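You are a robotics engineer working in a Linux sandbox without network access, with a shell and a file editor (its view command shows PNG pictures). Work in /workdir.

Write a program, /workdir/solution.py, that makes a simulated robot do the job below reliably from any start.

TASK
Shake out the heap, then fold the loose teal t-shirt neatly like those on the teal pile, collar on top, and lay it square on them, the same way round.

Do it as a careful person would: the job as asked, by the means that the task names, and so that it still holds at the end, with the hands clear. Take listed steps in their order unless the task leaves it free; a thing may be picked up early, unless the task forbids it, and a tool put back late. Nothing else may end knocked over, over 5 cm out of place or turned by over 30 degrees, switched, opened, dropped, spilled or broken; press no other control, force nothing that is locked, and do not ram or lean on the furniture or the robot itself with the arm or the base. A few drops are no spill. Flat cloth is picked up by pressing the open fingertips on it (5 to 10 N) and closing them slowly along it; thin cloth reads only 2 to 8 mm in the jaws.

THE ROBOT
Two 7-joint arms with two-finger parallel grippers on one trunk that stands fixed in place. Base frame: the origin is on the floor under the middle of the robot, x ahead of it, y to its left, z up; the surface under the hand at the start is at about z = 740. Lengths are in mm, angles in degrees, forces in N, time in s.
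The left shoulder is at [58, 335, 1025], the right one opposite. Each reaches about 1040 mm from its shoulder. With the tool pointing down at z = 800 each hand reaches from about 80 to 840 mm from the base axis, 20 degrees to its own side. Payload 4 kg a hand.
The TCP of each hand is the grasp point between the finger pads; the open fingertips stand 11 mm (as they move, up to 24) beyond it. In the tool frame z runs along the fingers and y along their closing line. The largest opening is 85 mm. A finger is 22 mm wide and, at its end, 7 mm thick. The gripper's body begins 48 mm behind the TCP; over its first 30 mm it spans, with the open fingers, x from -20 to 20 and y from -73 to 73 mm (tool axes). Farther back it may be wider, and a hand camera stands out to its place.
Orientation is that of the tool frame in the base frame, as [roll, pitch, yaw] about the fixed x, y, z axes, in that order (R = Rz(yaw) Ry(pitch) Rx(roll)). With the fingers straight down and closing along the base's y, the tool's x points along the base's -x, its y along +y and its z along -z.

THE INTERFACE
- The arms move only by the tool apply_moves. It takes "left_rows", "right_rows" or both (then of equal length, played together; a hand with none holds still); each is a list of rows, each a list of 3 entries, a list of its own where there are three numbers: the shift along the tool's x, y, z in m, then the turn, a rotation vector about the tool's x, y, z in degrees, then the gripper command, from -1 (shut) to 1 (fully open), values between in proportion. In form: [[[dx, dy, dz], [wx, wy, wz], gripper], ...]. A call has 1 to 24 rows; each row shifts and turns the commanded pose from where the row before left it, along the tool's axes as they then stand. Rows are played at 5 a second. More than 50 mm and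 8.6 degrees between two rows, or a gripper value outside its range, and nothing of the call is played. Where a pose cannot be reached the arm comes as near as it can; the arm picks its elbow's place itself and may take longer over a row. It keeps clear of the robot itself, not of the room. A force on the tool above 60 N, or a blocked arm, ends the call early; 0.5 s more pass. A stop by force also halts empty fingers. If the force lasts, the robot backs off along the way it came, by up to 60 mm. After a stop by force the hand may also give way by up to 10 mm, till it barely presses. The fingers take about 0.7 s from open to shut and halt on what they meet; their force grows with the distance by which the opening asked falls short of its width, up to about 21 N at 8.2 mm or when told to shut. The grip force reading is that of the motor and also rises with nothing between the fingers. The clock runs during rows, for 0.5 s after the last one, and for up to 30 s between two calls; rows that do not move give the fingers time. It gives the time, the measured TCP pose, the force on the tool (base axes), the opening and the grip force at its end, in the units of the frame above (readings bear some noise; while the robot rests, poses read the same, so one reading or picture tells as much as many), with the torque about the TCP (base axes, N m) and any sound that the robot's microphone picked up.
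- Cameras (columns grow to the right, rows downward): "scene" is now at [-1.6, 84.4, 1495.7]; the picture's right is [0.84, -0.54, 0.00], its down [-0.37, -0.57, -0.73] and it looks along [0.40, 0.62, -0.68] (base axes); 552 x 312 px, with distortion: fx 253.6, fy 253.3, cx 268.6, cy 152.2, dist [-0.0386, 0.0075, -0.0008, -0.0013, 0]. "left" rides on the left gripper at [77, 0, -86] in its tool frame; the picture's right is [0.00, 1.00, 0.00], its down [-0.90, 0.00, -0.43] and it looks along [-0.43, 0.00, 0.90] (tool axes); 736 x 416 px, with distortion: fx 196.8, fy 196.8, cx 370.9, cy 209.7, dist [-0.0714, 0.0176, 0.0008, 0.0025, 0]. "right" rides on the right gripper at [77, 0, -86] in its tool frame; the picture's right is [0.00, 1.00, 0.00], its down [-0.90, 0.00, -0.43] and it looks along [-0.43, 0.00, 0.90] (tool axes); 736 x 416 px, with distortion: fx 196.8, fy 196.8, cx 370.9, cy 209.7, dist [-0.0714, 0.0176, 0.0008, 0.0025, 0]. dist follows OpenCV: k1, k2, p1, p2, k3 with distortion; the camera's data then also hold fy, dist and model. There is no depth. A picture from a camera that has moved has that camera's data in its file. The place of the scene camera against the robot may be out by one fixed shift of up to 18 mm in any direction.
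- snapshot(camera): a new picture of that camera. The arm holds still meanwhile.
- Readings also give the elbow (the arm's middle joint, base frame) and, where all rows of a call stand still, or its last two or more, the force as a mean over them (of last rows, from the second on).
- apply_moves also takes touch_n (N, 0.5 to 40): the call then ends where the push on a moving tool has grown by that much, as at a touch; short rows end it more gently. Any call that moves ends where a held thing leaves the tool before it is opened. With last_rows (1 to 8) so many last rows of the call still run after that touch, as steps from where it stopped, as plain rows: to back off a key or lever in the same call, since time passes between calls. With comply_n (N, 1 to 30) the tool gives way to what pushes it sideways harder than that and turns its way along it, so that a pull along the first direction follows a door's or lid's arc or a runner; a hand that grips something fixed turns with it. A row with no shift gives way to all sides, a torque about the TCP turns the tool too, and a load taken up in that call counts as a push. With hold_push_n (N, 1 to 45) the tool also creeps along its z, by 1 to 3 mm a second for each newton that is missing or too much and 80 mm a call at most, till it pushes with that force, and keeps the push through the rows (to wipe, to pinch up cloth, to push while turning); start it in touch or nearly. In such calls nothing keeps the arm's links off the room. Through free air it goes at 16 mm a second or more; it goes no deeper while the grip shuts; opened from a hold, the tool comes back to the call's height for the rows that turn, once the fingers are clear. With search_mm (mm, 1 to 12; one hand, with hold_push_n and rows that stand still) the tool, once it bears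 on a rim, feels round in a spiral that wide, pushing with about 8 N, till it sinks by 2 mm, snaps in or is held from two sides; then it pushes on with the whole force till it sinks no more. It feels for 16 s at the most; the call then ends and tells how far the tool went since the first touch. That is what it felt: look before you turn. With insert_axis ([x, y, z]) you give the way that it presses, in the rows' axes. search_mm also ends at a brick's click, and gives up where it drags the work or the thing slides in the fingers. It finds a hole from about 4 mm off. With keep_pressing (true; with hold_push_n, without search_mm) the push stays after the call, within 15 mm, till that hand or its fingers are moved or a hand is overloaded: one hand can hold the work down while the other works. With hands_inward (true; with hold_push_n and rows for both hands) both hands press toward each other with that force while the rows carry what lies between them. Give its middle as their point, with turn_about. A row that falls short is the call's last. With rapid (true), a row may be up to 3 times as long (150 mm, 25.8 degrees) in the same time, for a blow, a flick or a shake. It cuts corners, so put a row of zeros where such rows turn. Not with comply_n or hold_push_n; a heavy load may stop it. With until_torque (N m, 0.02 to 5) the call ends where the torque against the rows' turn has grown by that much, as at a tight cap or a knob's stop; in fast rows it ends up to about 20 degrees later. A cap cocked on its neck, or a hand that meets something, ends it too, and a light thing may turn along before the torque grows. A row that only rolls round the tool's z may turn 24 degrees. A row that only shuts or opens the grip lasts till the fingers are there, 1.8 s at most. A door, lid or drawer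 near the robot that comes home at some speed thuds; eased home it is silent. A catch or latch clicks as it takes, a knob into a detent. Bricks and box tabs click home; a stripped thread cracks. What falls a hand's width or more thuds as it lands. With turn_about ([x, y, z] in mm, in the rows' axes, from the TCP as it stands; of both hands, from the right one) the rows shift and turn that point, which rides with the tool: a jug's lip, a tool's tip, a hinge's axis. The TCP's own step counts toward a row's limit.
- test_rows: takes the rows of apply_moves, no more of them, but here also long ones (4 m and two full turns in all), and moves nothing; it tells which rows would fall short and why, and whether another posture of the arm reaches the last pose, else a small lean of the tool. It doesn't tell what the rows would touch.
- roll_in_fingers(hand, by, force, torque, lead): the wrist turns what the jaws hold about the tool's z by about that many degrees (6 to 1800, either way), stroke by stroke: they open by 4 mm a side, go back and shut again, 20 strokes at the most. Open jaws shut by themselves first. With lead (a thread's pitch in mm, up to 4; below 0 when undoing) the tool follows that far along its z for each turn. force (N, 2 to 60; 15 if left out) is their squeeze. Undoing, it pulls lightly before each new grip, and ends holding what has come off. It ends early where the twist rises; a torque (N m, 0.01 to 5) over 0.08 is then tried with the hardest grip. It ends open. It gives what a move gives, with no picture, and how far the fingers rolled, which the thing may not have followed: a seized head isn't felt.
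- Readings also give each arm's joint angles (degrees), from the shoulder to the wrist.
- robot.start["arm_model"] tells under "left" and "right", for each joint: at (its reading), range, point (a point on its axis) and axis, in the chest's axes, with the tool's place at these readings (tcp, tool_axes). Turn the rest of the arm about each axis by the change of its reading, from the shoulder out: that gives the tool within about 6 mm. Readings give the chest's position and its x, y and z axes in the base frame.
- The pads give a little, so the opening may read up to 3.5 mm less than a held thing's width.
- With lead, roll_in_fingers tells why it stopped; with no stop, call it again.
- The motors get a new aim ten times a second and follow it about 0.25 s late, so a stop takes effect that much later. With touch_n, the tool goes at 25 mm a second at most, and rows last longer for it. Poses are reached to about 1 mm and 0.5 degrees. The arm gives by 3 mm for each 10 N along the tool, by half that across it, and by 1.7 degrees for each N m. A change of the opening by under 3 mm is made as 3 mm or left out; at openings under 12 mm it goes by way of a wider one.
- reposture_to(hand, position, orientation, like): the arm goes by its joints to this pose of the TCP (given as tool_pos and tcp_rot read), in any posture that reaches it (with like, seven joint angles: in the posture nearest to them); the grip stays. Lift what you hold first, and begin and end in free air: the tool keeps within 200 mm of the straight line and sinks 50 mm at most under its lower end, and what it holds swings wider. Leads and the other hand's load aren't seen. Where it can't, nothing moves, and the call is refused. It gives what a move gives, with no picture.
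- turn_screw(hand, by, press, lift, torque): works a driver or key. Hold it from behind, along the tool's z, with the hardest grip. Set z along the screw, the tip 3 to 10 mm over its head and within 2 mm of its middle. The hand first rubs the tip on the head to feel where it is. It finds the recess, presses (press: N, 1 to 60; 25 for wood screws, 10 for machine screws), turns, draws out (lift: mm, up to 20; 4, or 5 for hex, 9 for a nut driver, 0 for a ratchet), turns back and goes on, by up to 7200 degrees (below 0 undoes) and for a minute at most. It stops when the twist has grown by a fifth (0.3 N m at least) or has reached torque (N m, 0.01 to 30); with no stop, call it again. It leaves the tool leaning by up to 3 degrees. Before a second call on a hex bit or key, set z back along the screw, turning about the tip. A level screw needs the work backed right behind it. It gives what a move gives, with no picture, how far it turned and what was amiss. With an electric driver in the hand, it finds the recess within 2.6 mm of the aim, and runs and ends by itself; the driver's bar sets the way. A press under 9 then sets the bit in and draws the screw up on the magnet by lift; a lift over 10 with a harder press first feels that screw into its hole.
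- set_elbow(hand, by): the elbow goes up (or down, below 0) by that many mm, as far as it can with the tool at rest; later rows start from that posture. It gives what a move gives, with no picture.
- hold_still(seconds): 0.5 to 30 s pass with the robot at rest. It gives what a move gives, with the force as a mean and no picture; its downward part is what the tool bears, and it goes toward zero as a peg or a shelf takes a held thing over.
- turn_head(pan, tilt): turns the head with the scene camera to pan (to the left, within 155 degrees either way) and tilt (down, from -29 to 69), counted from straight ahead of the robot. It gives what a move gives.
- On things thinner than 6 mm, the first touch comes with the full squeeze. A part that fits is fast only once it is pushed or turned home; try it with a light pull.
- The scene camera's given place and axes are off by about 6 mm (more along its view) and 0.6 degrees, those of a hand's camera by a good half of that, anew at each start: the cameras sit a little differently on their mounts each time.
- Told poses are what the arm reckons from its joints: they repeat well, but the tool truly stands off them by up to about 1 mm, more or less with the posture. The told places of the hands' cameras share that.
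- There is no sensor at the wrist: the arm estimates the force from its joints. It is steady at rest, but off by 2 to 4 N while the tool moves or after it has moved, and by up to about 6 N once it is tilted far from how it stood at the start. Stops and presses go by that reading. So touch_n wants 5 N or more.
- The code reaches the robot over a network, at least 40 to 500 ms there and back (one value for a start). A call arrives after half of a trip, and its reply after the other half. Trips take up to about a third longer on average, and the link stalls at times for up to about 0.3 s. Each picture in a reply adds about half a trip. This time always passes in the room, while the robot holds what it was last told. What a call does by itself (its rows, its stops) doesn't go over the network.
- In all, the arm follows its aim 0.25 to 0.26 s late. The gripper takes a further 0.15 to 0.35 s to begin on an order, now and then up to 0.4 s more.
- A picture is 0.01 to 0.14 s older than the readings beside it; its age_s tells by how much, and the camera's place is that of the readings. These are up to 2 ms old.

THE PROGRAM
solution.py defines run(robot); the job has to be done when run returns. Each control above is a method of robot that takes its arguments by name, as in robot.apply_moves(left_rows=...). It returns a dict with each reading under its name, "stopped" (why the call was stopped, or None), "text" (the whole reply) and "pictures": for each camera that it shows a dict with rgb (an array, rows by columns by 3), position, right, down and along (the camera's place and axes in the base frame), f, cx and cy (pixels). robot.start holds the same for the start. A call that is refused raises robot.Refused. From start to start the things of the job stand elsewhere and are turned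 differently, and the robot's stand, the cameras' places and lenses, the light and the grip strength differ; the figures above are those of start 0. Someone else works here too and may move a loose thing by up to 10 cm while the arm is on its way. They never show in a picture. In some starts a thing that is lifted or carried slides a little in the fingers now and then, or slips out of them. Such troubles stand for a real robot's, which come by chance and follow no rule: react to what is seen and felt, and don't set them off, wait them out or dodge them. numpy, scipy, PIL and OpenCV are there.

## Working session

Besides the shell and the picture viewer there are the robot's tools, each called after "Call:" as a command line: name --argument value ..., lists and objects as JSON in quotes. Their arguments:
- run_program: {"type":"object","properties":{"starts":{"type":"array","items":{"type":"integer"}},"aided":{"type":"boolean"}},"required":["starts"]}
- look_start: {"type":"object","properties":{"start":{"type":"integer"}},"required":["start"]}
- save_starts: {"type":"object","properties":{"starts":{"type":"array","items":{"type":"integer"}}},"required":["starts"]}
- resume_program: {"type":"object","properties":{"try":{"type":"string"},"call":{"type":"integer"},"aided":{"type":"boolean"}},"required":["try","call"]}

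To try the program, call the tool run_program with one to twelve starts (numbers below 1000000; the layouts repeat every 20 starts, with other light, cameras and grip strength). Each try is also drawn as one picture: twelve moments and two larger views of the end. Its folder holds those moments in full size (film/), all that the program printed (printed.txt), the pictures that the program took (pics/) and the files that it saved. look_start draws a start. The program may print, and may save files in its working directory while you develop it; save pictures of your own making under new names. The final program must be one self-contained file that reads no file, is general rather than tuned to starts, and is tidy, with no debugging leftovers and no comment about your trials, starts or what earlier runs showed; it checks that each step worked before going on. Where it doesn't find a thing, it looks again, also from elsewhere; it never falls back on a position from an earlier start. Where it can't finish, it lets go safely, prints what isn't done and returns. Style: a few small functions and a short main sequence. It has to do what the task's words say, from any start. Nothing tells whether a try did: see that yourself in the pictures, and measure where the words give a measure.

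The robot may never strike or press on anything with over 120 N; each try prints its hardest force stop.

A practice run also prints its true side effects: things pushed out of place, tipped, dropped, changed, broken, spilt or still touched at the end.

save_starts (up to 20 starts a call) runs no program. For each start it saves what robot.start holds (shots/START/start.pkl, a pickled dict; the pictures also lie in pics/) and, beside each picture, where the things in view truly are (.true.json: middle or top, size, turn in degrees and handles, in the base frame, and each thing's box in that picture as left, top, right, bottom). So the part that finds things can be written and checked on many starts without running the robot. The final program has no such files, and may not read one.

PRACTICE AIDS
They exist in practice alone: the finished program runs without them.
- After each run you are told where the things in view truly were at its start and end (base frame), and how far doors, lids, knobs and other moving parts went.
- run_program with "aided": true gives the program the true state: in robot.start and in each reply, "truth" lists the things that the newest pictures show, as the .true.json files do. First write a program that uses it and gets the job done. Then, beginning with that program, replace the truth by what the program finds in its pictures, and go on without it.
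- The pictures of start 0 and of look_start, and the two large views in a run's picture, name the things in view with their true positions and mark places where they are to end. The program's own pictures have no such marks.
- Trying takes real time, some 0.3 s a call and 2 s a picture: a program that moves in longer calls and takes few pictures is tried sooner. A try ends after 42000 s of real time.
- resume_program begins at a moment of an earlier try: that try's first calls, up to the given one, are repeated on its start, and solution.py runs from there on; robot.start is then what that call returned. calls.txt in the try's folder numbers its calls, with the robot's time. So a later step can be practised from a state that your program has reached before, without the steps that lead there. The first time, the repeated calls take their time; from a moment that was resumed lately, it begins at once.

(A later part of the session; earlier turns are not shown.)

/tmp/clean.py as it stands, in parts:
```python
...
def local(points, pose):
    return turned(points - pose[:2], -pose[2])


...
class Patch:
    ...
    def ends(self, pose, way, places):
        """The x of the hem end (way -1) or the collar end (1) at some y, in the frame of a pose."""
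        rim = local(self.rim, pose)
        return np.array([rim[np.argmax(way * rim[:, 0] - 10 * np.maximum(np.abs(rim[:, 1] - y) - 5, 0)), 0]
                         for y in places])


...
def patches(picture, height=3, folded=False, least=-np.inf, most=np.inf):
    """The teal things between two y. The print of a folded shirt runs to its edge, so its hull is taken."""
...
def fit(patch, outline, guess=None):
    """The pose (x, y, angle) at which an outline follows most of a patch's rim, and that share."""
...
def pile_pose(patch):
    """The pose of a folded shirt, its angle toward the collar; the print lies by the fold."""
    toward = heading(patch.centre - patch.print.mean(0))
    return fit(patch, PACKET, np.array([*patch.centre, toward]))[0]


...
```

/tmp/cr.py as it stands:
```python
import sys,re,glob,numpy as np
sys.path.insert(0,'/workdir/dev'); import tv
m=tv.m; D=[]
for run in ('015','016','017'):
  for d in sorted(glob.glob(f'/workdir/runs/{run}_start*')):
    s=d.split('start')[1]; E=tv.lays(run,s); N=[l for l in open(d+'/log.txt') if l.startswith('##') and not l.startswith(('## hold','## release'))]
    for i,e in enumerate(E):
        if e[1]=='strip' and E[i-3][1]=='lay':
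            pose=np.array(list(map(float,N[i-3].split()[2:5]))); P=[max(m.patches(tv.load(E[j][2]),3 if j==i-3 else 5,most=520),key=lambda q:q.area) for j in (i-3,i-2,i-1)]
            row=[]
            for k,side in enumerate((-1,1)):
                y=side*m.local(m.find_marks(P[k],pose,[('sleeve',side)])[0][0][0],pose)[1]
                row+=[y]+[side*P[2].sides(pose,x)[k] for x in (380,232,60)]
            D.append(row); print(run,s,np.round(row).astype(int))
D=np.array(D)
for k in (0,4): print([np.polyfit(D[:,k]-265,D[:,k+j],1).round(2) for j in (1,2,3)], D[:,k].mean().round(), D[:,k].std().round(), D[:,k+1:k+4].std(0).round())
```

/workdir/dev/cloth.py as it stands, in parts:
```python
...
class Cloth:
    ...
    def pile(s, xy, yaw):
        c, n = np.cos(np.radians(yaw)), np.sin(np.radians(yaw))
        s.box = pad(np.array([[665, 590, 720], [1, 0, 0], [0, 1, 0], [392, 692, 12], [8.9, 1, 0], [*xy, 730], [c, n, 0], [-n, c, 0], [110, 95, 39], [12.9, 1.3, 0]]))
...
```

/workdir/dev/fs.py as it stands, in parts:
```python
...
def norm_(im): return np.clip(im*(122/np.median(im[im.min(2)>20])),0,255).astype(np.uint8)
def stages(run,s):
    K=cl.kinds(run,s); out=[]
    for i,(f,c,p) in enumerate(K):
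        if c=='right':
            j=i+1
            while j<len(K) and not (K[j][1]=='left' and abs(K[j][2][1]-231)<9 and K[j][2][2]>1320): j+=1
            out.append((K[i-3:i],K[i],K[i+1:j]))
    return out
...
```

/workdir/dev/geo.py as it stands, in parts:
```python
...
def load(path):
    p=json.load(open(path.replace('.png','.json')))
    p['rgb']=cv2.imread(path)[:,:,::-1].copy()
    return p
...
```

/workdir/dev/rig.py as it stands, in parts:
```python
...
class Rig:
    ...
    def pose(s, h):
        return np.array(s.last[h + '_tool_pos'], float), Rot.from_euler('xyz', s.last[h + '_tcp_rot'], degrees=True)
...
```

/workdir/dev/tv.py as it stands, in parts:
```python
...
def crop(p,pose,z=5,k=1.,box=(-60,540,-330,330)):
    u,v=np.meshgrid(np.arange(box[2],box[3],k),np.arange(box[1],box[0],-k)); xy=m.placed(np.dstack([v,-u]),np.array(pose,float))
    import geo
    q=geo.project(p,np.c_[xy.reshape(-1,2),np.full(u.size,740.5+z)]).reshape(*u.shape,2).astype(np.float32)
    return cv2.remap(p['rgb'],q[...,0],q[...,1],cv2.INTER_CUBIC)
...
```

View /tmp/a.jpg

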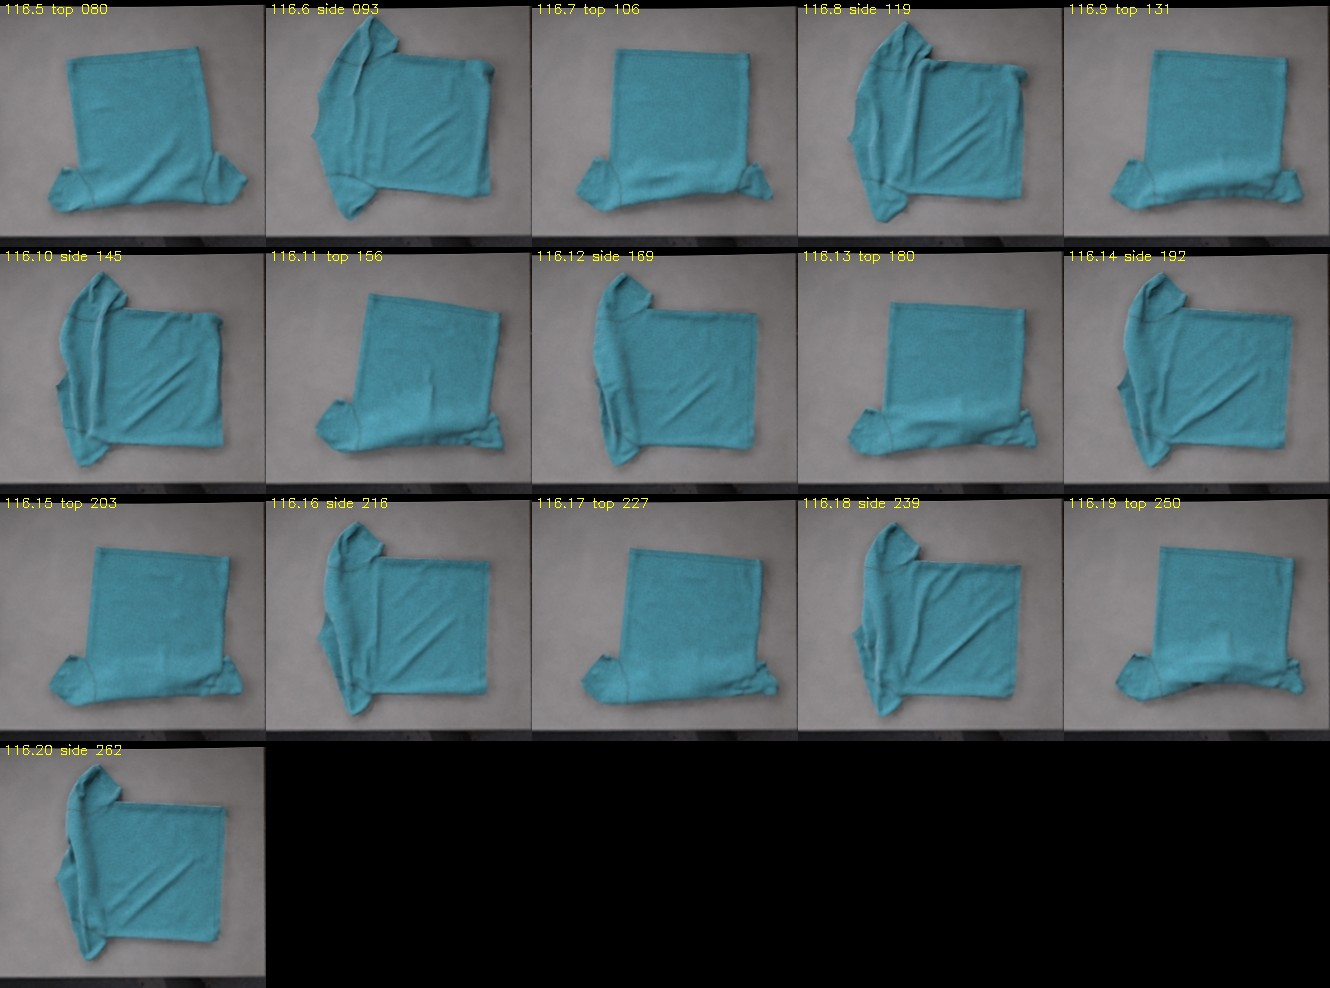

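```bash
cd /workdir/dev; ls /tmp/lt_*; nproc; python - <<'E'
import pickle,glob
for run in ('019','020'):
    A={}
    for f in sorted(glob.glob('/tmp/lt_%s_*.pkl'%run)): A.update(pickle.load(open(f,'rb')))
    for s in sorted(A,key=int):
        print(s,' '.join('%s%s(t%d y%d)'%(l[0],'^' if l[6] else '',l[4][1],l[4][3]) if l[0] in('side','top','hem') else l[0] for l in A[s]))
E
```

```text
/tmp/lt_018_84.pkl
/tmp/lt_018_90.pkl
/tmp/lt_019_100.pkl
/tmp/lt_019_96.pkl
/tmp/lt_020_116.pkl
2
96 start heap tip ends top(t14 y86) side(t8 y2)
97 start heap tip ends top(t9 y8) side(t4 y36) hem^(t12 y29) top(t6 y110) side(t21 y113) top(t-2 y93) side(t2 y7)
98 start heap tip ends corner top(t4 y40) side(t7 y28) hem^(t10 y21) top(t5 y95) side(t39 y33) top(t6 y56) side(t2 y35) hem^(t22 y17) top(t2 y90) side(t10 y106) hem^(t19 y16) top(t5 y118) side(t16 y106) hem^(t23 y88) top(t211 y227) tip ends top(t2 y120) side(t7 y90) hem^(t10 y-4) top(t-2 y94) side(t34 y4)
99 start heap tip ends corner corner top(t4 y97) side(t21 y2) start tip corner tip ends corner hem(t214 y39) hem(t222 y31) hem(t227 y35) hem(t227 y41) hem(t241 y37) side(t141 y253) tip ends corner top^(t12 y98) side^(t12 y7) hem^(t8 y34) top(t-2 y103)
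100 start heap tip ends corner hem^(t13 y17) top(t6 y15) side(t23 y25) top(t4 y74) side(t7 y9) start heap tip ends corner top(t2 y111) side(t5 y10) start heap tip ends corner corner tip corner top(t197 y272) tip ends
101 start heap tip ends hem(t23 y34) top^(t6 y106) side^(t6 y78) hem^(t20 y62) top(t5 y42) side(t47 y5) top(t2 y82) side(t10 y2)
102 start heap tip ends corner top(t6 y98) side(t47 y2) top(t8 y88) side(t12 y-2)
103 start heap tip ends corner hem^(t87 y73) top(t4 y42) side^(t6 y34) hem(t-2 y107) top(t35 y45) side(t4 y60) top(t14 y4)
104 start heap tip ends corner hem^(t18 y48) top(t10 y47) side(t8 y58) hem^(t15 y26) top(t-2 y109) side(t7 y74) hem^(t9 y16) top(t2 y62) side(t4 y7)
105 start heap tip ends corner top(t21 y14) side(t4 y9) start heap tip ends corner hem^(t8 y29) top(t2 y79) side(t7 y2)
106 start heap tip corner hem^(t37 y33) top(t7 y27) side(t69 y33) hem^(t42 y112) side(t16 y19) top(t6 y117) side(t55 y2) top(t4 y107) side(t56 y5) top(t6 y105) side(t18 y6)
107 start heap tip ends top(t5 y6) side(t5 y13)
116 start heap tip ends corner top(t10 y79) side(t24 y2) top(t2 y101) side(t34 y9) top(t2 y103) side(t32 y34) top(t5 y105) side(t2 y65) top(t2 y112) side(t5 y41) top(t4 y97) side(t6 y46) top(t6 y99) side(t13 y64) top(t4 y130) side(t7 y64) top(t2 y131) side(t7 y60) top(t2 y109) side(t8 y65) top(t2 y134) side(t2 y61) top(t2 y128) side(t2 y52) top(t5 y117) side(t15 y54) top(t2 y105) side(t10 y24) top(t2 y97) side(t-2 y32) top(t-2 y114) side(t2 y29) top(t2 y101) side(t2 y36) top(t2 y96) side(t2 y24) top(t-2 y92) side(t6 y16)
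```

```bash
cd /workdir/dev; (python lt2.py 020 108 109 110 111 112 > /tmp/l1.txt &  python lt2.py 020 113 114 115 117 118 119 > /tmp/l2.txt; wait); grep '!!' /tmp/l1.txt /tmp/l2.txt; python - <<'E'
import pickle,glob
for run in ('020',):
    A={}
    for f in sorted(glob.glob('/tmp/lt_%s_*.pkl'%run)): A.update(pickle.load(open(f,'rb')))
    for s in sorted(A,key=int):
        if s!='116': print(s,' '.join('%s%s(t%d y%d)'%(l[0],'^' if l[6] else '',l[4][1],l[4][3]) if l[0] in('side','top','hem') else l[0] for l in A[s]))
E
for s in $(seq 108 119); do echo $s $(tail -1 ../runs/020_start$s/calls.txt | cut -c1-80); done
```

```text
108 start heap tip ends tip ends corner hem(t18 y32) hem(t14 y40) hem(t10 y42) top^(t10 y29) side^(t44 y12) top(t8 y98) side^(t4 y50) hem^(t11 y47) side(t28 y4) top(t4 y96) side(t18 y2) top(t2 y96) side(t4 y2)
109 start heap tip ends corner top(t15 y94) side(t19 y4) top(t4 y108) side(t10 y28) top(t2 y94) side(t16 y18) top(t8 y102) side(t24 y4) top(t4 y90) side(t21 y16) top(t8 y79) side(t14 y14)
110 start heap tip ends top(t8 y2) side(t8 y2)
111 start heap tip ends top(t16 y72) side(t12 y2)
112 start heap tip corner top(t259 y137) tip ends corner hem^(t30 y62) top(t4 y89) side(t46 y32) top(t2 y46) side(t14 y14) start tip ends top^(t10 y4) side^(t11 y-2) hem^(t13 y29) side(t32 y2) top(t7 y73) side(t10 y-2)
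113 start heap tip ends corner hem^(t9 y25) side(t4 y11)
114 start heap tip ends top(t11 y106) side(t41 y10) top(t11 y92) side(t21 y5) top(t6 y88) side(t17 y6) top(t6 y94) side(t14 y2)
115 start heap tip ends top(t8 y2) side(t2 y2)
117 start heap tip ends top(t6 y64) side(t14 y8) top(t4 y94) side(t25 y2) top(t2 y98) side(t6 y15) top(t2 y84) side(t7 y16) top(t-2 y89) side(t8 y5)
118 start heap tip ends corner top(t10 y81) side(t10 y8)
119 start heap tip ends corner top(t12 y103) side(t27 y9) top(t4 y96) side(t20 y11) top(t4 y91) side(t28 y2) top(t5 y84) side(t6 y4)
108 276 685.2 s snapshot
109 245 589.4 s snapshot
110 132 298.2 s snapshot
111 125 268.2 s snapshot
112 387 905.8 s snapshot
113 145 320.6 s snapshot
114 191 470.6 s snapshot
115 126 281.9 s snapshot
116 517 1422.0 s snapshot
117 220 534.0 s snapshot
118 138 292.7 s snapshot
119 197 477.9 s snapshot
```

```bash
cd /workdir/dev; cat cr.py tr.py fs.py cl.py; sed -n 1,40p tv.py; python cr.py 020 108 109 110 111 112 113 114 115 116 117 118 119
```

```text
# cr.py RUN s.. : creases of every attempt in the frame of the lay
import sys,cl,tv,cv2,numpy as np,os,fs,pickle
m=tv.m; run=sys.argv[1]
for s in sys.argv[2:]:
  for n,(pre,r,post) in enumerate(fs.stages(run,s)):
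    if len(pre)<3 or any(k[1]!='left' or k[2][2]<1320 for k in pre): continue
    P=[max(m.patches(tv.load(k[0]),z,most=560),key=lambda q:q.area) for k,z in zip(pre,(3,5,5))]
    pose=m.fit(P[0],m.SHIRT)[0]
    def col(p):
        rim=m.local(p.rim,pose); ce=m.collar_end(p,pose); top=rim[rim[:,0]>ce-4]; return ce,(top[:,1].min()+top[:,1].max())/2
    far=[m.local(e[0],pose).round() for e in m.find_marks(P[0],pose,[('sleeve',-1),('side',-1)])[0]]
    near=[m.local(e[0],pose).round() for e in m.find_marks(P[1],pose,[('sleeve',1),('side',1)])[0]]
    S=np.array([[p.sides(pose,x) for x in (60,150,240,310,380,430)] for p in P]).round().astype(int)
    print('%s.%d %3.0f col %d %3d %3d'%(s,n,pose[2],*col(P[0]),col(P[2])[1]),'FAR',far[0],far[1],'edge',S[0,:3,0],'cr',S[1,:,0],'| NEAR',near[0],near[1],S[1,:3,1],'cr',S[2,:,1],'far2',(S[2,:,0]-S[1,:,0])[[0,2,4]],flush=True)
# tr.py RUN s.. : scene sightings of the transfer, rectified
import sys,cl,tv,cv2,numpy as np,os,fs
m=tv.m; run=sys.argv[1]; rows=[]
for a in sys.argv[2:]:
    s,n=(a+'.-1').split('.')[:2]; pre,r,post=fs.stages(run,s)[int(n)]; T=[]
    i=[k for k,e in enumerate(post) if e[1]=='scene']; pf=post[i[0]-1]
    pic=tv.load(pf[0]); found=[(p,m.pile_pose(p)) for p in m.patches(pic,33,True,215) if p.face_up]; pile=min(found,key=lambda f:abs(f[1][1]-360))[1]
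    txt=[]
    for k,z in [(i[0]-1,33)]+[(k,41 if k==i[0] else 77) for k in i]+[(i[-1]+1,55)]:
        f=post[k][0]; pic=tv.load(f); im=fs.norm_(tv.crop(pic,pile,z,1.25,(-165,185,-145,145))); cv2.putText(im,a+' '+os.path.basename(f)[:3],(3,14),0,.5,(255,255,0)); T.append(im)
        P=[p for p in m.patches(pic,z,True,pile[1]-147,pile[1]+170) if p.face_up]
        if P: txt.append('%s a%d'%(m.print_place(P[0],pile).round(),len(P[0].print)*6.25))
        O=m.mirrored([(-118,104),(118,104)]); cv2.polylines(im,[np.int32(np.c_[145-O[:,1],185-O[:,0]]/1.25)],True,(255,60,60))
    print(a,pile.round(),' | '.join(txt))
    T=T[:-1]+[T[-1]*0]*(6-len(T))+T[-1:]; rows.append(np.hstack(T))
cv2.imwrite('/tmp/a.jpg',np.vstack(rows)[...,::-1],[1,92])
# fs.py RUN s[.attempt].. : flat, side1, strip, packet, lift, laid
import sys,cl,tv,cv2,numpy as np,os
m=tv.m; run=sys.argv[1]; rows=[]
def norm_(im): return np.clip(im*(122/np.median(im[im.min(2)>20])),0,255).astype(np.uint8)
def stages(run,s):
    K=cl.kinds(run,s); out=[]
    for i,(f,c,p) in enumerate(K):
        if c=='right':
            j=i+1
            while j<len(K) and not (K[j][1]=='left' and abs(K[j][2][1]-231)<9 and K[j][2][2]>1320): j+=1
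            out.append((K[i-3:i],K[i],K[i+1:j]))
    return out
if __name__=='__main__':
  for a in sys.argv[2:]:
    s,n=(a+'.-1').split('.')[:2]; pre,r,post=stages(run,s)[int(n)]; T=[]
    for f,c,p in pre:
        im=norm_(tv.crop(tv.load(f),(535,-10,90),5,2.,(-70,530,-290,290))); cv2.putText(im,a+' '+os.path.basename(f)[:3],(3,14),0,.5,(255,255,0)); T.append(im)
    pk=[post[0]]+[k for k in post if k[1]=='left' and k[2][2]<1000][-1:]
    c0=post[0][2]
    for f,c,p in pk:
        im=norm_(tv.crop(tv.load(f),(c0[0]-35,c0[1],90),12,1.,(-150,150,-140,140))); cv2.putText(im,os.path.basename(f)[:3],(3,14),0,.5,(255,255,0)); T.append(im)
    T+=[T[-1]*0]*(5-len(T)); rows.append(np.hstack(T))
  cv2.imwrite('/tmp/a.jpg',np.vstack(rows)[...,::-1],[1,92])
# clean-run helper: the lay pictures of a start with the hold that came before each
import sys,glob,tv,cv2,numpy as np,pickle,os
m=tv.m
def pics(run,s): return sorted(f for f in glob.glob(f'/workdir/runs/{run}_start{s}/pics/*.png') if '/000_' not in f)
def kinds(run,s):
    out=[]
    for f in pics(run,s):
        import json; p=json.load(open(f[:-4]+'.json')); out.append((f,f.split('_')[-1][:-4],np.array(p['position']).round()))
    return out
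if __name__=='__main__':
    for f,c,p in kinds(sys.argv[1],sys.argv[2]): print(os.path.basename(f),p)
import sys,glob,re,json,cv2,numpy as np,importlib.util
sp=importlib.util.spec_from_file_location('m','/workdir/dev/main.py'); m=importlib.util.module_from_spec(sp); sp.loader.exec_module(m)
def load(f):
    p=json.load(open(f[:-4]+'.json')); p={k:(np.array(v) if isinstance(v,list) else v) for k,v in p.items()}; p['rgb']=cv2.imread(f)[...,::-1].copy(); return p
def lays(run,s):
    "pictures of the lay notes, in order, with truth"
    d=f'/workdir/runs/{run}_start{s}'; F=sorted(f for f in glob.glob(d+'/pics/*.png') if '/000_' not in f); k=-1; out=[]; n=0
    for l in open(d+'/log.txt'):
        if ' snap' in l: k+=1; t=l
        if l.startswith('##') and not l.startswith(('## hold','## release')): n+=1; out.append((n,l.split()[1],F[k],t))
    return out
def crop(p,pose,z=5,k=1.,box=(-60,540,-330,330)):
    u,v=np.meshgrid(np.arange(box[2],box[3],k),np.arange(box[1],box[0],-k)); xy=m.placed(np.dstack([v,-u]),np.array(pose,float))
    import geo
    q=geo.project(p,np.c_[xy.reshape(-1,2),np.full(u.size,740.5+z)]).reshape(*u.shape,2).astype(np.float32)
    return cv2.remap(p['rgb'],q[...,0],q[...,1],cv2.INTER_CUBIC)
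if __name__=='__main__':
    R=[]
    for a in sys.argv[2:]:
        s,n=map(int,a.split('.')); e=[x for x in lays(sys.argv[1],s) if x[0]==n][0]; p=load(e[2]); P=max(m.patches(p),key=lambda q:q.area); pose,_=m.fit(P,m.SHIRT)
        im=crop(p,pose); im=np.clip(im*(120/np.median(im)),0,255).astype(np.uint8)
        for g in range(0,501,100): im[540-g,::4]=255,255,0
        for g in range(-300,301,100): im[::4,330+g]=255,255,0
        cv2.polylines(im,[np.int32(np.c_[330-m.SHIRT[:,1],540-m.SHIRT[:,0]])],True,(255,60,60)); cv2.putText(im,a,(5,20),0,.6,(255,255,0)); R.append(im)
    R+=[R[0]*0]*(-len(R)%3); cv2.imwrite('/tmp/a.jpg',np.vstack([np.hstack(R[i:i+3]) for i in range(0,len(R),3)])[...,::-1])
108.0  84 col 464  -9 -10 FAR [ 359. -268.] [  16. -172.] edge [-175 -176 -176] cr [ -97 -101 -104 -102 -100  -96] | NEAR [360. 265.] [ 18. 167.] [173 173 176] cr [94 94 91 88 81 77] far2 [  0  -7 -15]
109.0  86 col 450  -6  -5 FAR [ 345. -259.] [  21. -168.] edge [-172 -173 -175] cr [ -96 -101 -105 -102  -97  -95] | NEAR [363. 230.] [ 21. 158.] [169 170 170] cr [104 107 107 105  99  87] far2 [ 0 -1  0]
110.0  86 col 465   8   8 FAR [ 354. -270.] [  17. -172.] edge [-174 -176 -175] cr [-105 -107 -107 -105 -105  -98] | NEAR [359. 275.] [ 20. 167.] [171 171 176] cr [92 94 94 91 90 90] far2 [ 0 -1  0]
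111.0  84 col 462   4   5 FAR [ 356. -262.] [  19. -165.] edge [-175 -174 -172] cr [-109 -106 -101  -98  -94  -89] | NEAR [364. 256.] [ 18. 161.] [163 166 177] cr [ 95 106 108 106 105  99] far2 [1 0 0]
112.0  90 col 456   6   5 FAR [ 359. -259.] [  17. -173.] edge [-176 -177 -170] cr [-105 -104 -104 -101 -101  -97] | NEAR [378. 234.] [ 25. 164.] [169 161 160] cr [ 89  98 107 107 104 101] far2 [ 0 -1  0]
112.1  86 col 464  -3  -2 FAR [ 359. -268.] [  19. -167.] edge [-173 -174 -174] cr [-101 -103 -103 -101  -99  -93] | NEAR [361. 261.] [ 21. 161.] [165 173 176] cr [95 95 96 94 94 92] far2 [0 0 1]
113.0  88 col 464   9   6 FAR [ 365. -263.] [  17. -170.] edge [-173 -176 -174] cr [-95 -97 -99 -94 -95 -91] | NEAR [372. 235.] [ 20. 173.] [175 172 171] cr [117 112 111 108 108 107] far2 [-1  0  0]
114.0  88 col 461  -2  -1 FAR [ 355. -263.] [  18. -167.] edge [-172 -172 -172] cr [ -93 -101 -106 -107 -109 -102] | NEAR [362. 240.] [ 29. 166.] [172 171 173] cr [100 101  99  96  93  88] far2 [ 0 -3 -3]
115.0  84 col 463  11   9 FAR [ 357. -269.] [  16. -175.] edge [-177 -178 -177] cr [-103 -104  -97  -93  -89  -81] | NEAR [353. 266.] [ 18. 172.] [175 175 177] cr [ 97  97  98  99 102  99] far2 [0 0 0]
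116.0  86 col 451  -6  -9 FAR [ 352. -267.] [  17. -171.] edge [-175 -175 -173] cr [ -94 -100 -100  -97 -104  -99] | NEAR [356. 250.] [ 23. 170.] [171 173 177] cr [104 107 106 101 104 102] far2 [ 0 -1 -3]
117.0  86 col 462  -7  -8 FAR [ 358. -266.] [  17. -171.] edge [-175 -175 -175] cr [-101 -105 -106 -105 -103  -97] | NEAR [362. 259.] [ 15. 170.] [174 174 176] cr [97 97 95 98 96 97] far2 [ 0  0 -4]
118.0  83 col 458   5   1 FAR [ 352. -262.] [  25. -171.] edge [-176 -173 -172] cr [ -98 -100 -103 -101  -98  -91] | NEAR [356. 262.] [ 22. 164.] [169 172 174] cr [96 97 95 92 90 86] far2 [  0  -3 -11]
119.0  88 col 459  -6  -7 FAR [ 352. -261.] [  20. -169.] edge [-171 -175 -174] cr [-106 -108 -109 -106 -102  -98] | NEAR [363. 245.] [ 25. 169.] [174 173 174] cr [ 94  93 100 102 103  97] far2 [ 2  0 -1]
```

```bash
cd /workdir/dev; python tr.py 020 109 111 112 113 115 116 117 118 119; python tr.py 020 108 110 114 117
```

```text
109 [459. 367.  -2.] [-13.   4.] a5687 | [-18.   4.] a6681 | [-46.  23.] a6362 | [-31.   2.] a6943 | [-13.   4.] a4956
111 [460. 351.   1.] [-13.   5.] a6118 | [-13.  -7.] a6718 | [-33. -12.] a6612 | [-13.   2.] a5781
112 [463. 347.   0.] [-15.   5.] a5950 | [-13.  -1.] a6525 | [-21.  -2.] a7181 | [-10.   6.] a5456
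113 [461. 346.   3.] [-13.   5.] a6093 | [-18.   7.] a6787 | [-40.   9.] a8406 | [-3. 10.] a6893
115 [470. 341.  -2.] [-12.   6.] a6156 | [-27.   6.] a6681 | [-27.   1.] a8787 | [-10.  -3.] a7287
116 [503. 359.  -7.] [-12.   7.] a6187 | [-18.   2.] a6956 | [-32.   5.] a7406 | [ 4. 17.] a6543
117 [456. 340.   1.] [-13.   6.] a6056 | [-2.  3.] a6737 | [-13.  -1.] a7818 | [-8.  2.] a5412
118 [534. 348. -27.] [-15.   1.] a5818 | [-2.  1.] a6612 | [ 2. -4.] a8987 | [-11.  -6.] a7175
119 [461. 351.   5.] [-13.   6.] a5931 | [-33.   5.] a6775 | [-46.   5.] a8425 | [-5.  5.] a7506
108 [462. 344.  11.] [-13.   6.] a5975 | [-40. -12.] a6575 | [-44. -26.] a7750 | [-53. -22.] a7156 | [-6. -7.] a5850
110 [461. 331.   7.] [-14.   5.] a6131 | [-22.  11.] a6687 | [ -2. -13.] a8406 | [-35.  -5.] a8437 | [-32.   2.] a8381 | [-6. -2.] a8206
114 [605. 345.  -7.] [-14.   6.] a5962 | [-15.   1.] a7343 | [-14. -14.] a9868 | [-24.  -5.] a7762 | [-5. -1.] a5975
117 [456. 340.   1.] [-13.   6.] a6056 | [-2.  3.] a6737 | [-13.  -1.] a7818 | [-8.  2.] a5412
```

View /tmp/a.jpg

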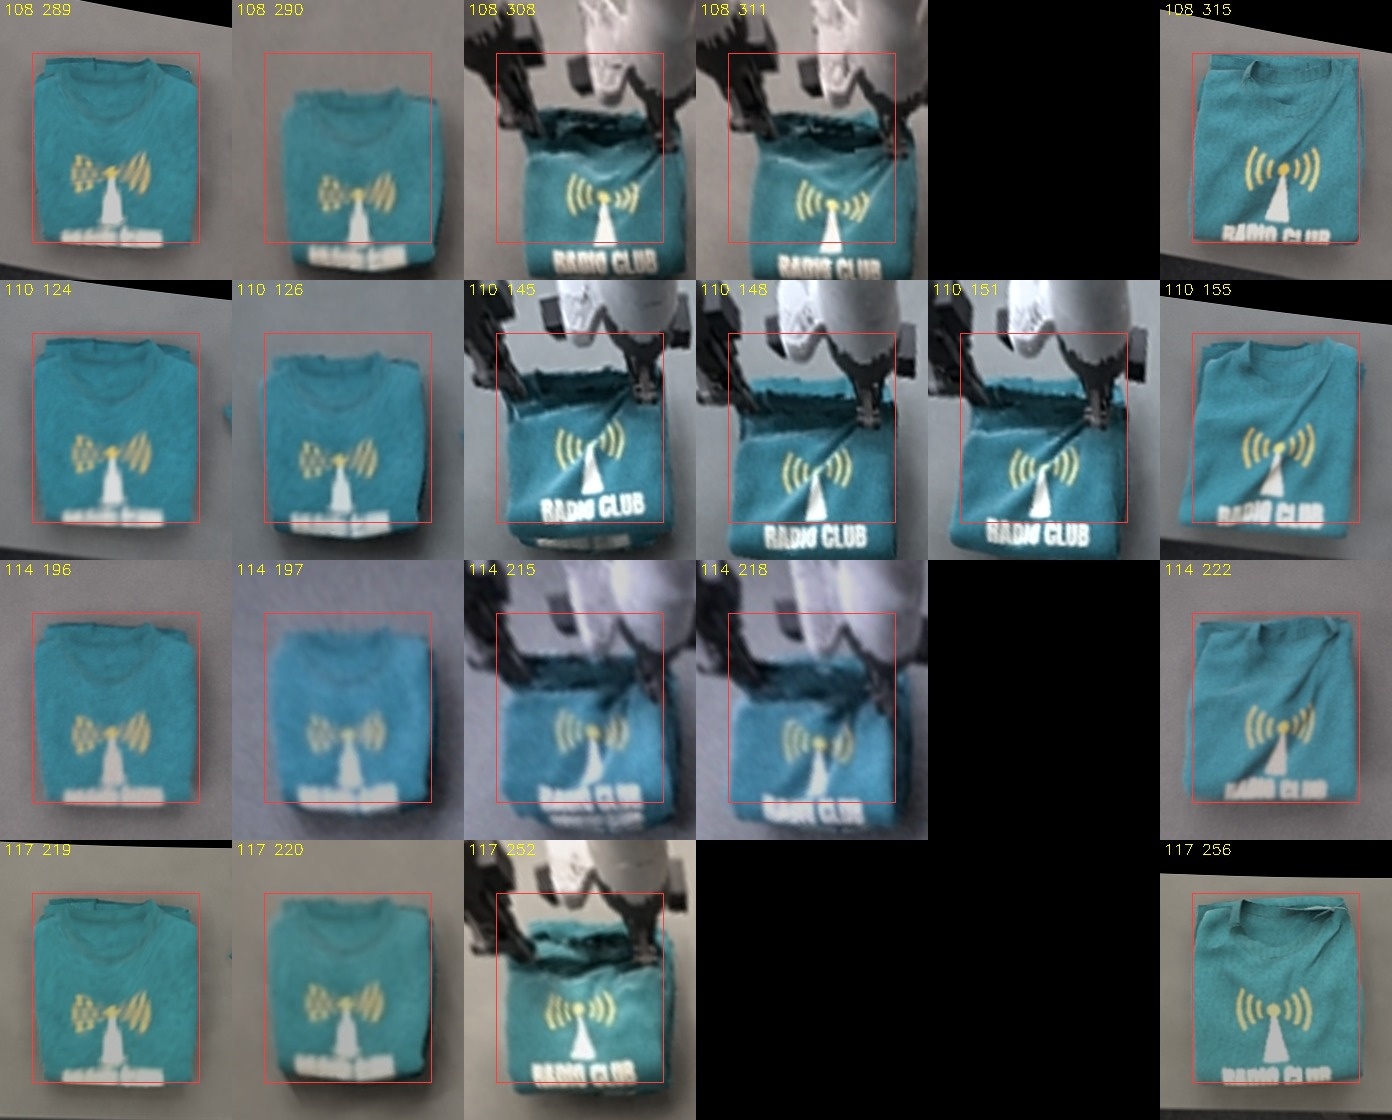

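```bash
cd /workdir/dev; cat > t2p.py <<'E'
# two-point print measure at each sighting
import sys,cl,tv,cv2,numpy as np,os,fs,importlib
m=tv.m
for run,S in (('019',[96,97,98,101,102,103,104,105,106,107]),('020',range(108,120))):
  D=importlib.import_module('e'+run[1:]).D
  for s in S:
    pre,r,post=fs.stages(run,s)[-1]
    i=[k for k,e in enumerate(post) if e[1]=='scene']; pf=post[i[0]-1]
    pic=tv.load(pf[0]); found=[(p,m.pile_pose(p)) for p in m.patches(pic,33,True,215) if p.face_up]; pile=min(found,key=lambda f:abs(f[1][1]-360))[1]
    out=[]
    for k,z in [(k,41 if k==i[0] else 77) for k in i]+[(i[0]-1,33),(i[-1]+1,55)]:
        pic=tv.load(post[k][0]); P=[p for p in m.patches(pic,z,True,pile[1]-147,pile[1]+170) if p.face_up]
        if not P: out.append((np.nan,)*4); continue
        q=m.local(P[0].print,pile); top=np.percentile(q[:,0],97)
        up=q[q[:,0]>top-45,1]; lo=q[(q[:,0]<top-62)&(q[:,0]>top-115),1]
        mid=lambda v: np.percentile(v,[4,96]).mean() if len(v) else np.nan
        out.append((top,q[q[:,0]>top-80,1].mean(),mid(up),mid(lo)))
    out=np.array(out); sc=out[1:-2]-out[0]; fin=out[-1]-out[-2]
    mid,c,neck,top,low,st=D[s]; pose=np.array([top[0],top[1],top[2]+90.])
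    print(s,'neck %4.0f mean %3.0f'%(m.local(np.array(neck[:2],float),pose)[1],m.local(np.array(mid[:2],float),pose)[1]),'final top %3.0f mean %3.0f up %3.0f lo %3.0f |'%tuple(fin),' | '.join('%3.0f %3.0f up %3.0f lo %3.0f'%tuple(v) for v in sc),flush=True)
E
python t2p.py
```

```text
Traceback (most recent call last):
  File "/workdir/dev/t2p.py", line 2, in <module>
    import sys,cl,tv,cv2,numpy as np,os,fs,importlib
  File "/workdir/dev/fs.py", line 3, in <module>
    m=tv.m; run=sys.argv[1]; rows=[]
                ~~~~~~~~^^^
IndexError: list index out of range
```

```bash
cd /workdir/dev; python t2p.py x
```

```text
96 neck    1 mean   3 final top   0 mean   2 up   3 lo   7 | -10  13 up  11 lo  17 | -13   4 up   2 lo  -1
97 neck  -11 mean   3 final top   2 mean  -8 up -10 lo  -1 |   9 -14 up -17 lo -13 |  -8  -9 up -13 lo  -6
98 neck   25 mean  15 final top   8 mean  -2 up  -1 lo  -7 |  10  -1 up  -4 lo -11 | -11  -2 up  -6 lo -15
101 neck  -12 mean   4 final top  11 mean  -5 up  -6 lo   4 |   4   1 up  -2 lo   0
102 neck   -0 mean   7 final top   3 mean   5 up   4 lo   2 |  -8   2 up   1 lo  -6
103 neck   -3 mean   2 final top   6 mean  -4 up  -3 lo  -6 |  10  -7 up  -5 lo -14 | -11  -3 up  -3 lo -13
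104 neck   -5 mean   9 final top   5 mean   2 up   1 lo  10 |  -8  -0 up  -3 lo   1
105 neck   -8 mean   4 final top  10 mean -11 up -11 lo -14 |  17 -26 up -25 lo -41 | -12 -14 up -18 lo -23 |  -9  -9 up -13 lo -13
106 neck  -18 mean  -2 final top  -1 mean -10 up -10 lo  -9 |  17  -8 up  -8 lo -16 | -13  -9 up  -9 lo -21
107 neck  -14 mean  -2 final top   4 mean  -9 up  -8 lo  -6 |  14  -7 up  -6 lo -10 | -12  -6 up  -7 lo  -7
108 neck  -28 mean  -2 final top   7 mean -13 up -15 lo  -2 |  -4 -14 up -17 lo -19 | -14 -10 up -14 lo -10
109 neck   -2 mean  -6 final top   0 mean  -1 up  -1 lo   2 | -28  19 up  18 lo  17 | -13  -2 up  -0 lo  -8
110 neck  -19 mean   3 final top   8 mean  -7 up  -9 lo   4 |  20 -24 up -24 lo -25 | -13 -16 up -18 lo -14 | -10  -9 up -12 lo  -1
111 neck   -1 mean  -2 final top   0 mean  -3 up  -2 lo  -9 | -20  -5 up  -5 lo -12
112 neck    5 mean   2 final top   5 mean   1 up   1 lo   4 |  -9  -1 up  -4 lo  -2
113 neck   -2 mean   4 final top  10 mean   4 up   3 lo  11 | -22   2 up   1 lo   2
114 neck  -23 mean   4 final top   9 mean  -7 up -11 lo  -2 |   1 -14 up -17 lo -12 |  -9  -6 up  -9 lo  -0
115 neck   -2 mean  -7 final top   2 mean  -8 up  -8 lo  -6 |  -0  -5 up  -5 lo -11
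116 neck   -5 mean   3 final top  16 mean   9 up   9 lo  14 | -14   3 up   3 lo   0
117 neck   -9 mean  -1 final top   5 mean  -4 up  -3 lo  -0 | -11  -5 up  -4 lo  -8
118 neck   -5 mean   3 final top   3 mean  -8 up  -8 lo  -9 |   5  -6 up  -8 lo -13
119 neck    1 mean  -1 final top   8 mean  -1 up  -2 lo  -2 | -13  -0 up  -0 lo  -6
```

```bash
cd /workdir/dev; cat > hm.py <<'E'
# hem of the packet against the collar
import sys,cl,tv,cv2,numpy as np,os,fs,importlib
m=tv.m; run=sys.argv[1]; R=[]
D=importlib.import_module('e'+run[1:]).D
for s in map(int,sys.argv[2:]):
    pre,r,post=fs.stages(run,s)[-1]
    pic=tv.load(post[0][0]); c0=post[0][2]
    P=min(m.patches(pic,12,True,most=560),key=lambda p:np.linalg.norm(p.centre-(c0[0]-35,c0[1]))); pose=m.fit(P,m.PACKET,np.array([*P.centre,87]))[0]
    Q=min(m.patches(pic,12,False,most=560),key=lambda p:np.linalg.norm(p.centre-(c0[0]-35,c0[1])))
    q=m.local(Q.rim,pose)
    mid,c,neck,top,low,st=D[s]; tp=np.array([top[0],top[1],top[2]+90.]); cc=m.local(np.array([x[:2] for x in c[:2]+[neck]],float),tp)
    print(s,'size',np.ptp(q,axis=0).round(),'ends',Q.ends(pose,1,range(-90,91,20)).round(),'fold',Q.ends(pose,-1,(-70,0,70)).round(),'hem-neck',(cc[:2,0]-cc[2,0]).round())
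    im=fs.norm_(tv.crop(pic,pose,12,.7,(-10,150,-122,122))); cv2.putText(im,str(s),(3,14),0,.5,(255,255,0)); R.append(im)
R+=[R[0]*0]*(-len(R)%4); cv2.imwrite('/tmp/a.jpg',np.vstack([np.hstack(R[i:i+4]) for i in range(0,len(R),4)])[...,::-1],[1,93])
E
python hm.py 019 96 97 101 102 103 104 105 106 107; python hm.py 020 $(seq 108 119)
```

```text
96 size [241. 203.] ends [ 97. 102. 115. 107. 102. 104. 108. 115. 111.  98.] fold [-118. -123. -121.] hem-neck [-6.  7.]
97 size [258. 222.] ends [110. 119. 131. 122. 119. 118. 122. 134. 131. 107.] fold [-121. -122. -117.] hem-neck [-6.  7.]
101 size [248. 216.] ends [102. 111. 123. 115. 110. 109. 111. 121. 120. 107.] fold [-121. -123. -123.] hem-neck [-13.   1.]
102 size [244. 212.] ends [100. 109. 115. 109. 105. 107. 111. 120. 113.  97.] fold [-120. -120. -123.] hem-neck [ 5. 10.]
103 size [253. 212.] ends [102. 107. 119. 111. 110. 112. 116. 126. 121. 100.] fold [-121. -123. -120.] hem-neck [-11.   8.]
104 size [252. 219.] ends [109. 118. 129. 122. 114. 113. 114. 119. 122. 106.] fold [-121. -123. -122.] hem-neck [ 2. 11.]
105 size [252. 200.] ends [104. 114. 127. 120. 115. 114. 116. 121. 127. 107.] fold [-118. -122. -121.] hem-neck [-12.  16.]
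106 size [259. 214.] ends [ 96. 121. 133. 128. 120. 117. 118. 122. 125. 107.] fold [-120. -126. -120.] hem-neck [ -4. -21.]
107 size [243. 219.] ends [ 50. 113. 117. 113. 105. 106. 110. 116. 120. 110.] fold [-120. -122. -122.] hem-neck [-16.   6.]
108 size [249. 213.] ends [106. 114. 127. 122. 117. 114. 117. 123. 122. 104.] fold [-121. -122. -121.] hem-neck [11. 11.]
109 size [233. 218.] ends [ 96. 103. 110. 104. 101. 103. 108. 112. 104. 109.] fold [-117. -119. -116.] hem-neck [-5. 32.]
110 size [259. 214.] ends [107. 118. 129. 121. 119. 120. 124. 132. 131. 117.] fold [-120. -120. -120.] hem-neck [ -3. -10.]
111 size [247. 210.] ends [ 99. 115. 111. 105. 106. 107. 115. 122. 108.  99.] fold [-121. -123. -123.] hem-neck [18.  9.]
112 size [248. 208.] ends [107. 120. 117. 112. 112. 115. 120. 125. 112. 107.] fold [-120. -120. -120.] hem-neck [3. 6.]
113 size [250. 220.] ends [108. 120. 126. 120. 117. 116. 119. 126. 120. 109.] fold [-121. -122. -121.] hem-neck [ -0. -15.]
114 size [245. 214.] ends [ 97. 105. 113. 122. 112. 107. 105. 108. 115. 107.] fold [-116. -123. -121.] hem-neck [-12.  10.]
115 size [258. 205.] ends [107. 121. 128. 119. 115. 119. 125. 136. 125. 107.] fold [-122. -121. -118.] hem-neck [-21.  -3.]
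116 size [246. 215.] ends [110. 117. 118. 115. 114. 112. 116. 122. 106.  97.] fold [-121. -123. -120.] hem-neck [-13.  -5.]
117 size [256. 211.] ends [115. 124. 133. 126. 122. 120. 123. 127. 121. 104.] fold [-117. -123. -120.] hem-neck [ -7. -13.]
118 size [253. 210.] ends [107. 116. 129. 124. 117. 116. 118. 125. 128. 108.] fold [-118. -121. -120.] hem-neck [-20.  -2.]
119 size [254. 218.] ends [107. 119. 126. 117. 114. 115. 122. 128. 118. 104.] fold [-119. -125. -120.] hem-neck [ -2. -15.]
```

View /tmp/a.jpg

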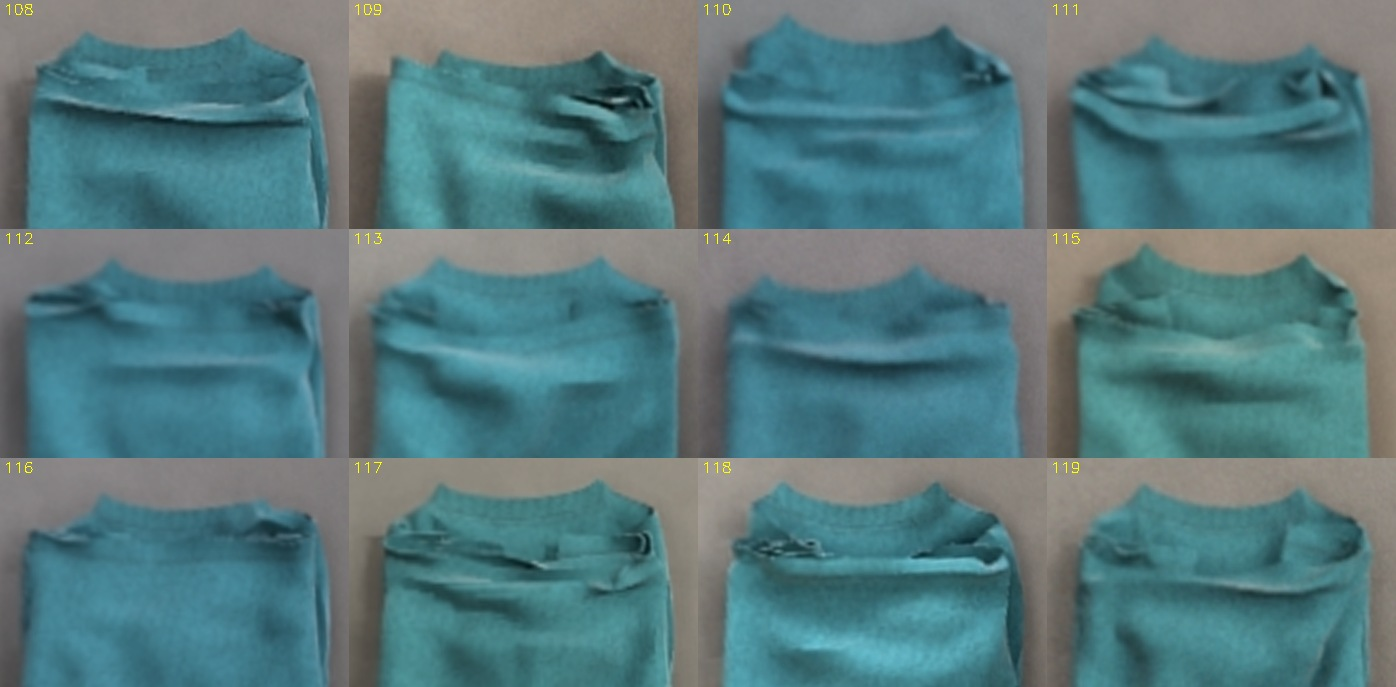

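```bash
cd /workdir/dev; cat > ct.py <<'E'
import sys,cl,tv,cv2,numpy as np,os,fs
m=tv.m
for run,S in (('019',range(96,108)),('020',range(108,120))):
  for s in S:
    for n,(pre,r,post) in enumerate(fs.stages(run,s)):
      if not post: continue
      c0=post[0][2]
      for f,c,p in post:
        if c!='left' or p[2]<1100 or abs(p[1]-c0[1])>45: continue
        F=m.patches(tv.load(f),12,True,most=c0[1]+150)
        if not F: continue
        P=min(F,key=lambda q:np.linalg.norm(q.centre-(c0[0]-35,c0[1]))); pose=m.fit(P,m.PACKET,np.array([*P.centre,87]))[0]
        rim=m.local(P.rim,pose); txt=''
        for k in (.15,.22,.3):
            t=rim[[np.argmax(rim@(1,side*k)) for side in (-1,1)]]; txt+=' | w %3.0f c %3.0f'%(np.ptp(t[:,1]),t[:,1].mean())
        print(s,n,os.path.basename(f)[:3],np.ptp(rim,axis=0).round(),'ang %3.0f'%pose[2],txt,flush=True)
E
python ct.py x
```

```text
96 0 109 [243. 205.] ang  82  | w 106 c  11 | w 114 c   7 | w 114 c   7
96 0 123 [244. 203.] ang  83  | w 106 c   7 | w 114 c   3 | w 114 c   3
97 0 172 [259. 223.] ang  88  | w 115 c   6 | w 115 c   6 | w 115 c   6
97 0 185 [258. 226.] ang  84  | w 115 c  11 | w 115 c  11 | w 115 c  11
98 0 357 [251. 209.] ang  78  | w  96 c  28 | w 108 c  34 | w 124 c  26
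98 0 370 [249. 204.] ang  89  | w  98 c   2 | w 110 c  -4 | w 110 c  -4
99 0 137 [247. 206.] ang  84  | w 118 c   2 | w 118 c   2 | w 118 c   2
99 0 150 [247. 208.] ang  85  | w 116 c   1 | w 116 c   1 | w 116 c   1
100 0 160 [255. 238.] ang  86  | w 110 c  13 | w 110 c  13 | w 110 c  13
100 1 264 [254. 233.] ang  86  | w 115 c  14 | w 115 c  14 | w 115 c  14
101 0 182 [250. 217.] ang  88  | w 110 c   7 | w 110 c   7 | w 110 c   7
101 0 195 [249. 217.] ang  88  | w 110 c   7 | w 110 c   7 | w 110 c   7
102 0 153 [245. 214.] ang  86  | w 118 c   1 | w 118 c   1 | w 118 c   1
102 0 166 [245. 214.] ang  86  | w 116 c   3 | w 116 c   3 | w 116 c   3
103 0 193 [254. 213.] ang  88  | w 110 c   4 | w 110 c   4 | w 110 c   4
103 0 207 [254. 213.] ang  89  | w 100 c   8 | w 113 c   2 | w 113 c   2
104 0 209 [254. 221.] ang  80  | w  98 c   4 | w 113 c  11 | w 118 c   9
104 0 223 [255. 223.] ang  79  | w  98 c   6 | w 113 c  14 | w 118 c  11
105 0 126 [260. 237.] ang  83  | w 119 c   7 | w 119 c   7 | w 119 c   7
105 1 254 [254. 202.] ang  82  | w 116 c  10 | w 116 c  10 | w 116 c  10
105 1 267 [253. 201.] ang  83  | w 116 c   8 | w 116 c   8 | w 116 c   8
106 0 216 [260. 216.] ang  81  | w  98 c   3 | w 113 c  10 | w 113 c  10
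106 0 229 [260. 215.] ang  80  | w  95 c   5 | w 108 c  12 | w 108 c  12
107 0 112 [245. 220.] ang  84  | w 123 c   9 | w 123 c   9 | w 131 c   5
107 0 125 [246. 223.] ang  82  | w 119 c  10 | w 127 c   6 | w 127 c   6
108 0 278 [250. 215.] ang  82  | w 111 c   7 | w 111 c   7 | w 111 c   7
108 0 292 [250. 215.] ang  83  | w 111 c   7 | w 111 c   7 | w 111 c   7
109 0 244 [234. 218.] ang  88  | w 130 c   4 | w 148 c  13 | w 148 c  13
109 0 258 [233. 218.] ang  89  | w 125 c   6 | w 142 c  15 | w 142 c  15
110 0 113 [261. 217.] ang  86  | w 101 c  11 | w 111 c   6 | w 111 c   6
110 0 128 [260. 216.] ang  86  | w 103 c  11 | w 113 c   6 | w 113 c   6
111 0 113 [248. 213.] ang  86  | w 106 c  -2 | w 116 c  -7 | w 116 c  -7
111 0 126 [248. 213.] ang  86  | w 106 c  -2 | w 116 c  -7 | w 116 c  -7
112 0 200 [254. 223.] ang  89  | w 110 c   1 | w 110 c   1 | w 110 c   1
112 0 213 [254. 223.] ang  89  | w 110 c   1 | w 110 c   1 | w 110 c   1
112 1 383 [248. 208.] ang  90  | w 112 c  -8 | w 112 c  -8 | w 112 c  -8
112 1 397 [248. 208.] ang  90  | w 115 c  -9 | w 115 c  -9 | w 115 c  -9
112 1 410 [245. 209.] ang  90  | w 133 c -22 | w 133 c -22 | w 133 c -22
113 0 122 [252. 222.] ang  87  | w 118 c   3 | w 118 c   3 | w 118 c   3
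113 0 135 [252. 226.] ang  89  | w 118 c   2 | w 118 c   2 | w 118 c   2
113 0 149 [239. 227.] ang  90  | w 107 c  -3 | w 107 c  -3 | w 107 c  -3
114 0 186 [246. 216.] ang  84  | w 110 c  21 | w 110 c  21 | w 110 c  21
114 0 199 [247. 216.] ang  82  | w 110 c  23 | w 110 c  23 | w 110 c  23
115 0 115 [260. 207.] ang  86  | w 106 c   2 | w 116 c  -3 | w 116 c  -3
115 0 128 [260. 207.] ang  86  | w 106 c   2 | w 116 c  -3 | w 116 c  -3
116 0 539 [247. 217.] ang  86  | w 115 c  -7 | w 115 c  -7 | w 115 c  -7
116 0 551 [247. 217.] ang  86  | w 118 c  -6 | w 118 c  -6 | w 118 c  -6
117 0 209 [258. 213.] ang  86  | w 113 c   2 | w 113 c   2 | w 113 c   2
117 0 222 [260. 211.] ang  84  | w 110 c   5 | w 110 c   5 | w 110 c   5
117 0 236 [251. 215.] ang  87  | w  12 c -44 | w 104 c   2 | w 104 c   2
118 0 125 [255. 212.] ang  82  | w 106 c  10 | w 106 c  10 | w 106 c  10
118 0 140 [254. 212.] ang  82  | w 111 c  12 | w 111 c  12 | w 111 c  12
119 0 197 [255. 219.] ang  88  | w 113 c  -1 | w 113 c  -1 | w 113 c  -1
119 0 209 [255. 223.] ang  89  | w 113 c  -3 | w 113 c  -3 | w 113 c  -3
```

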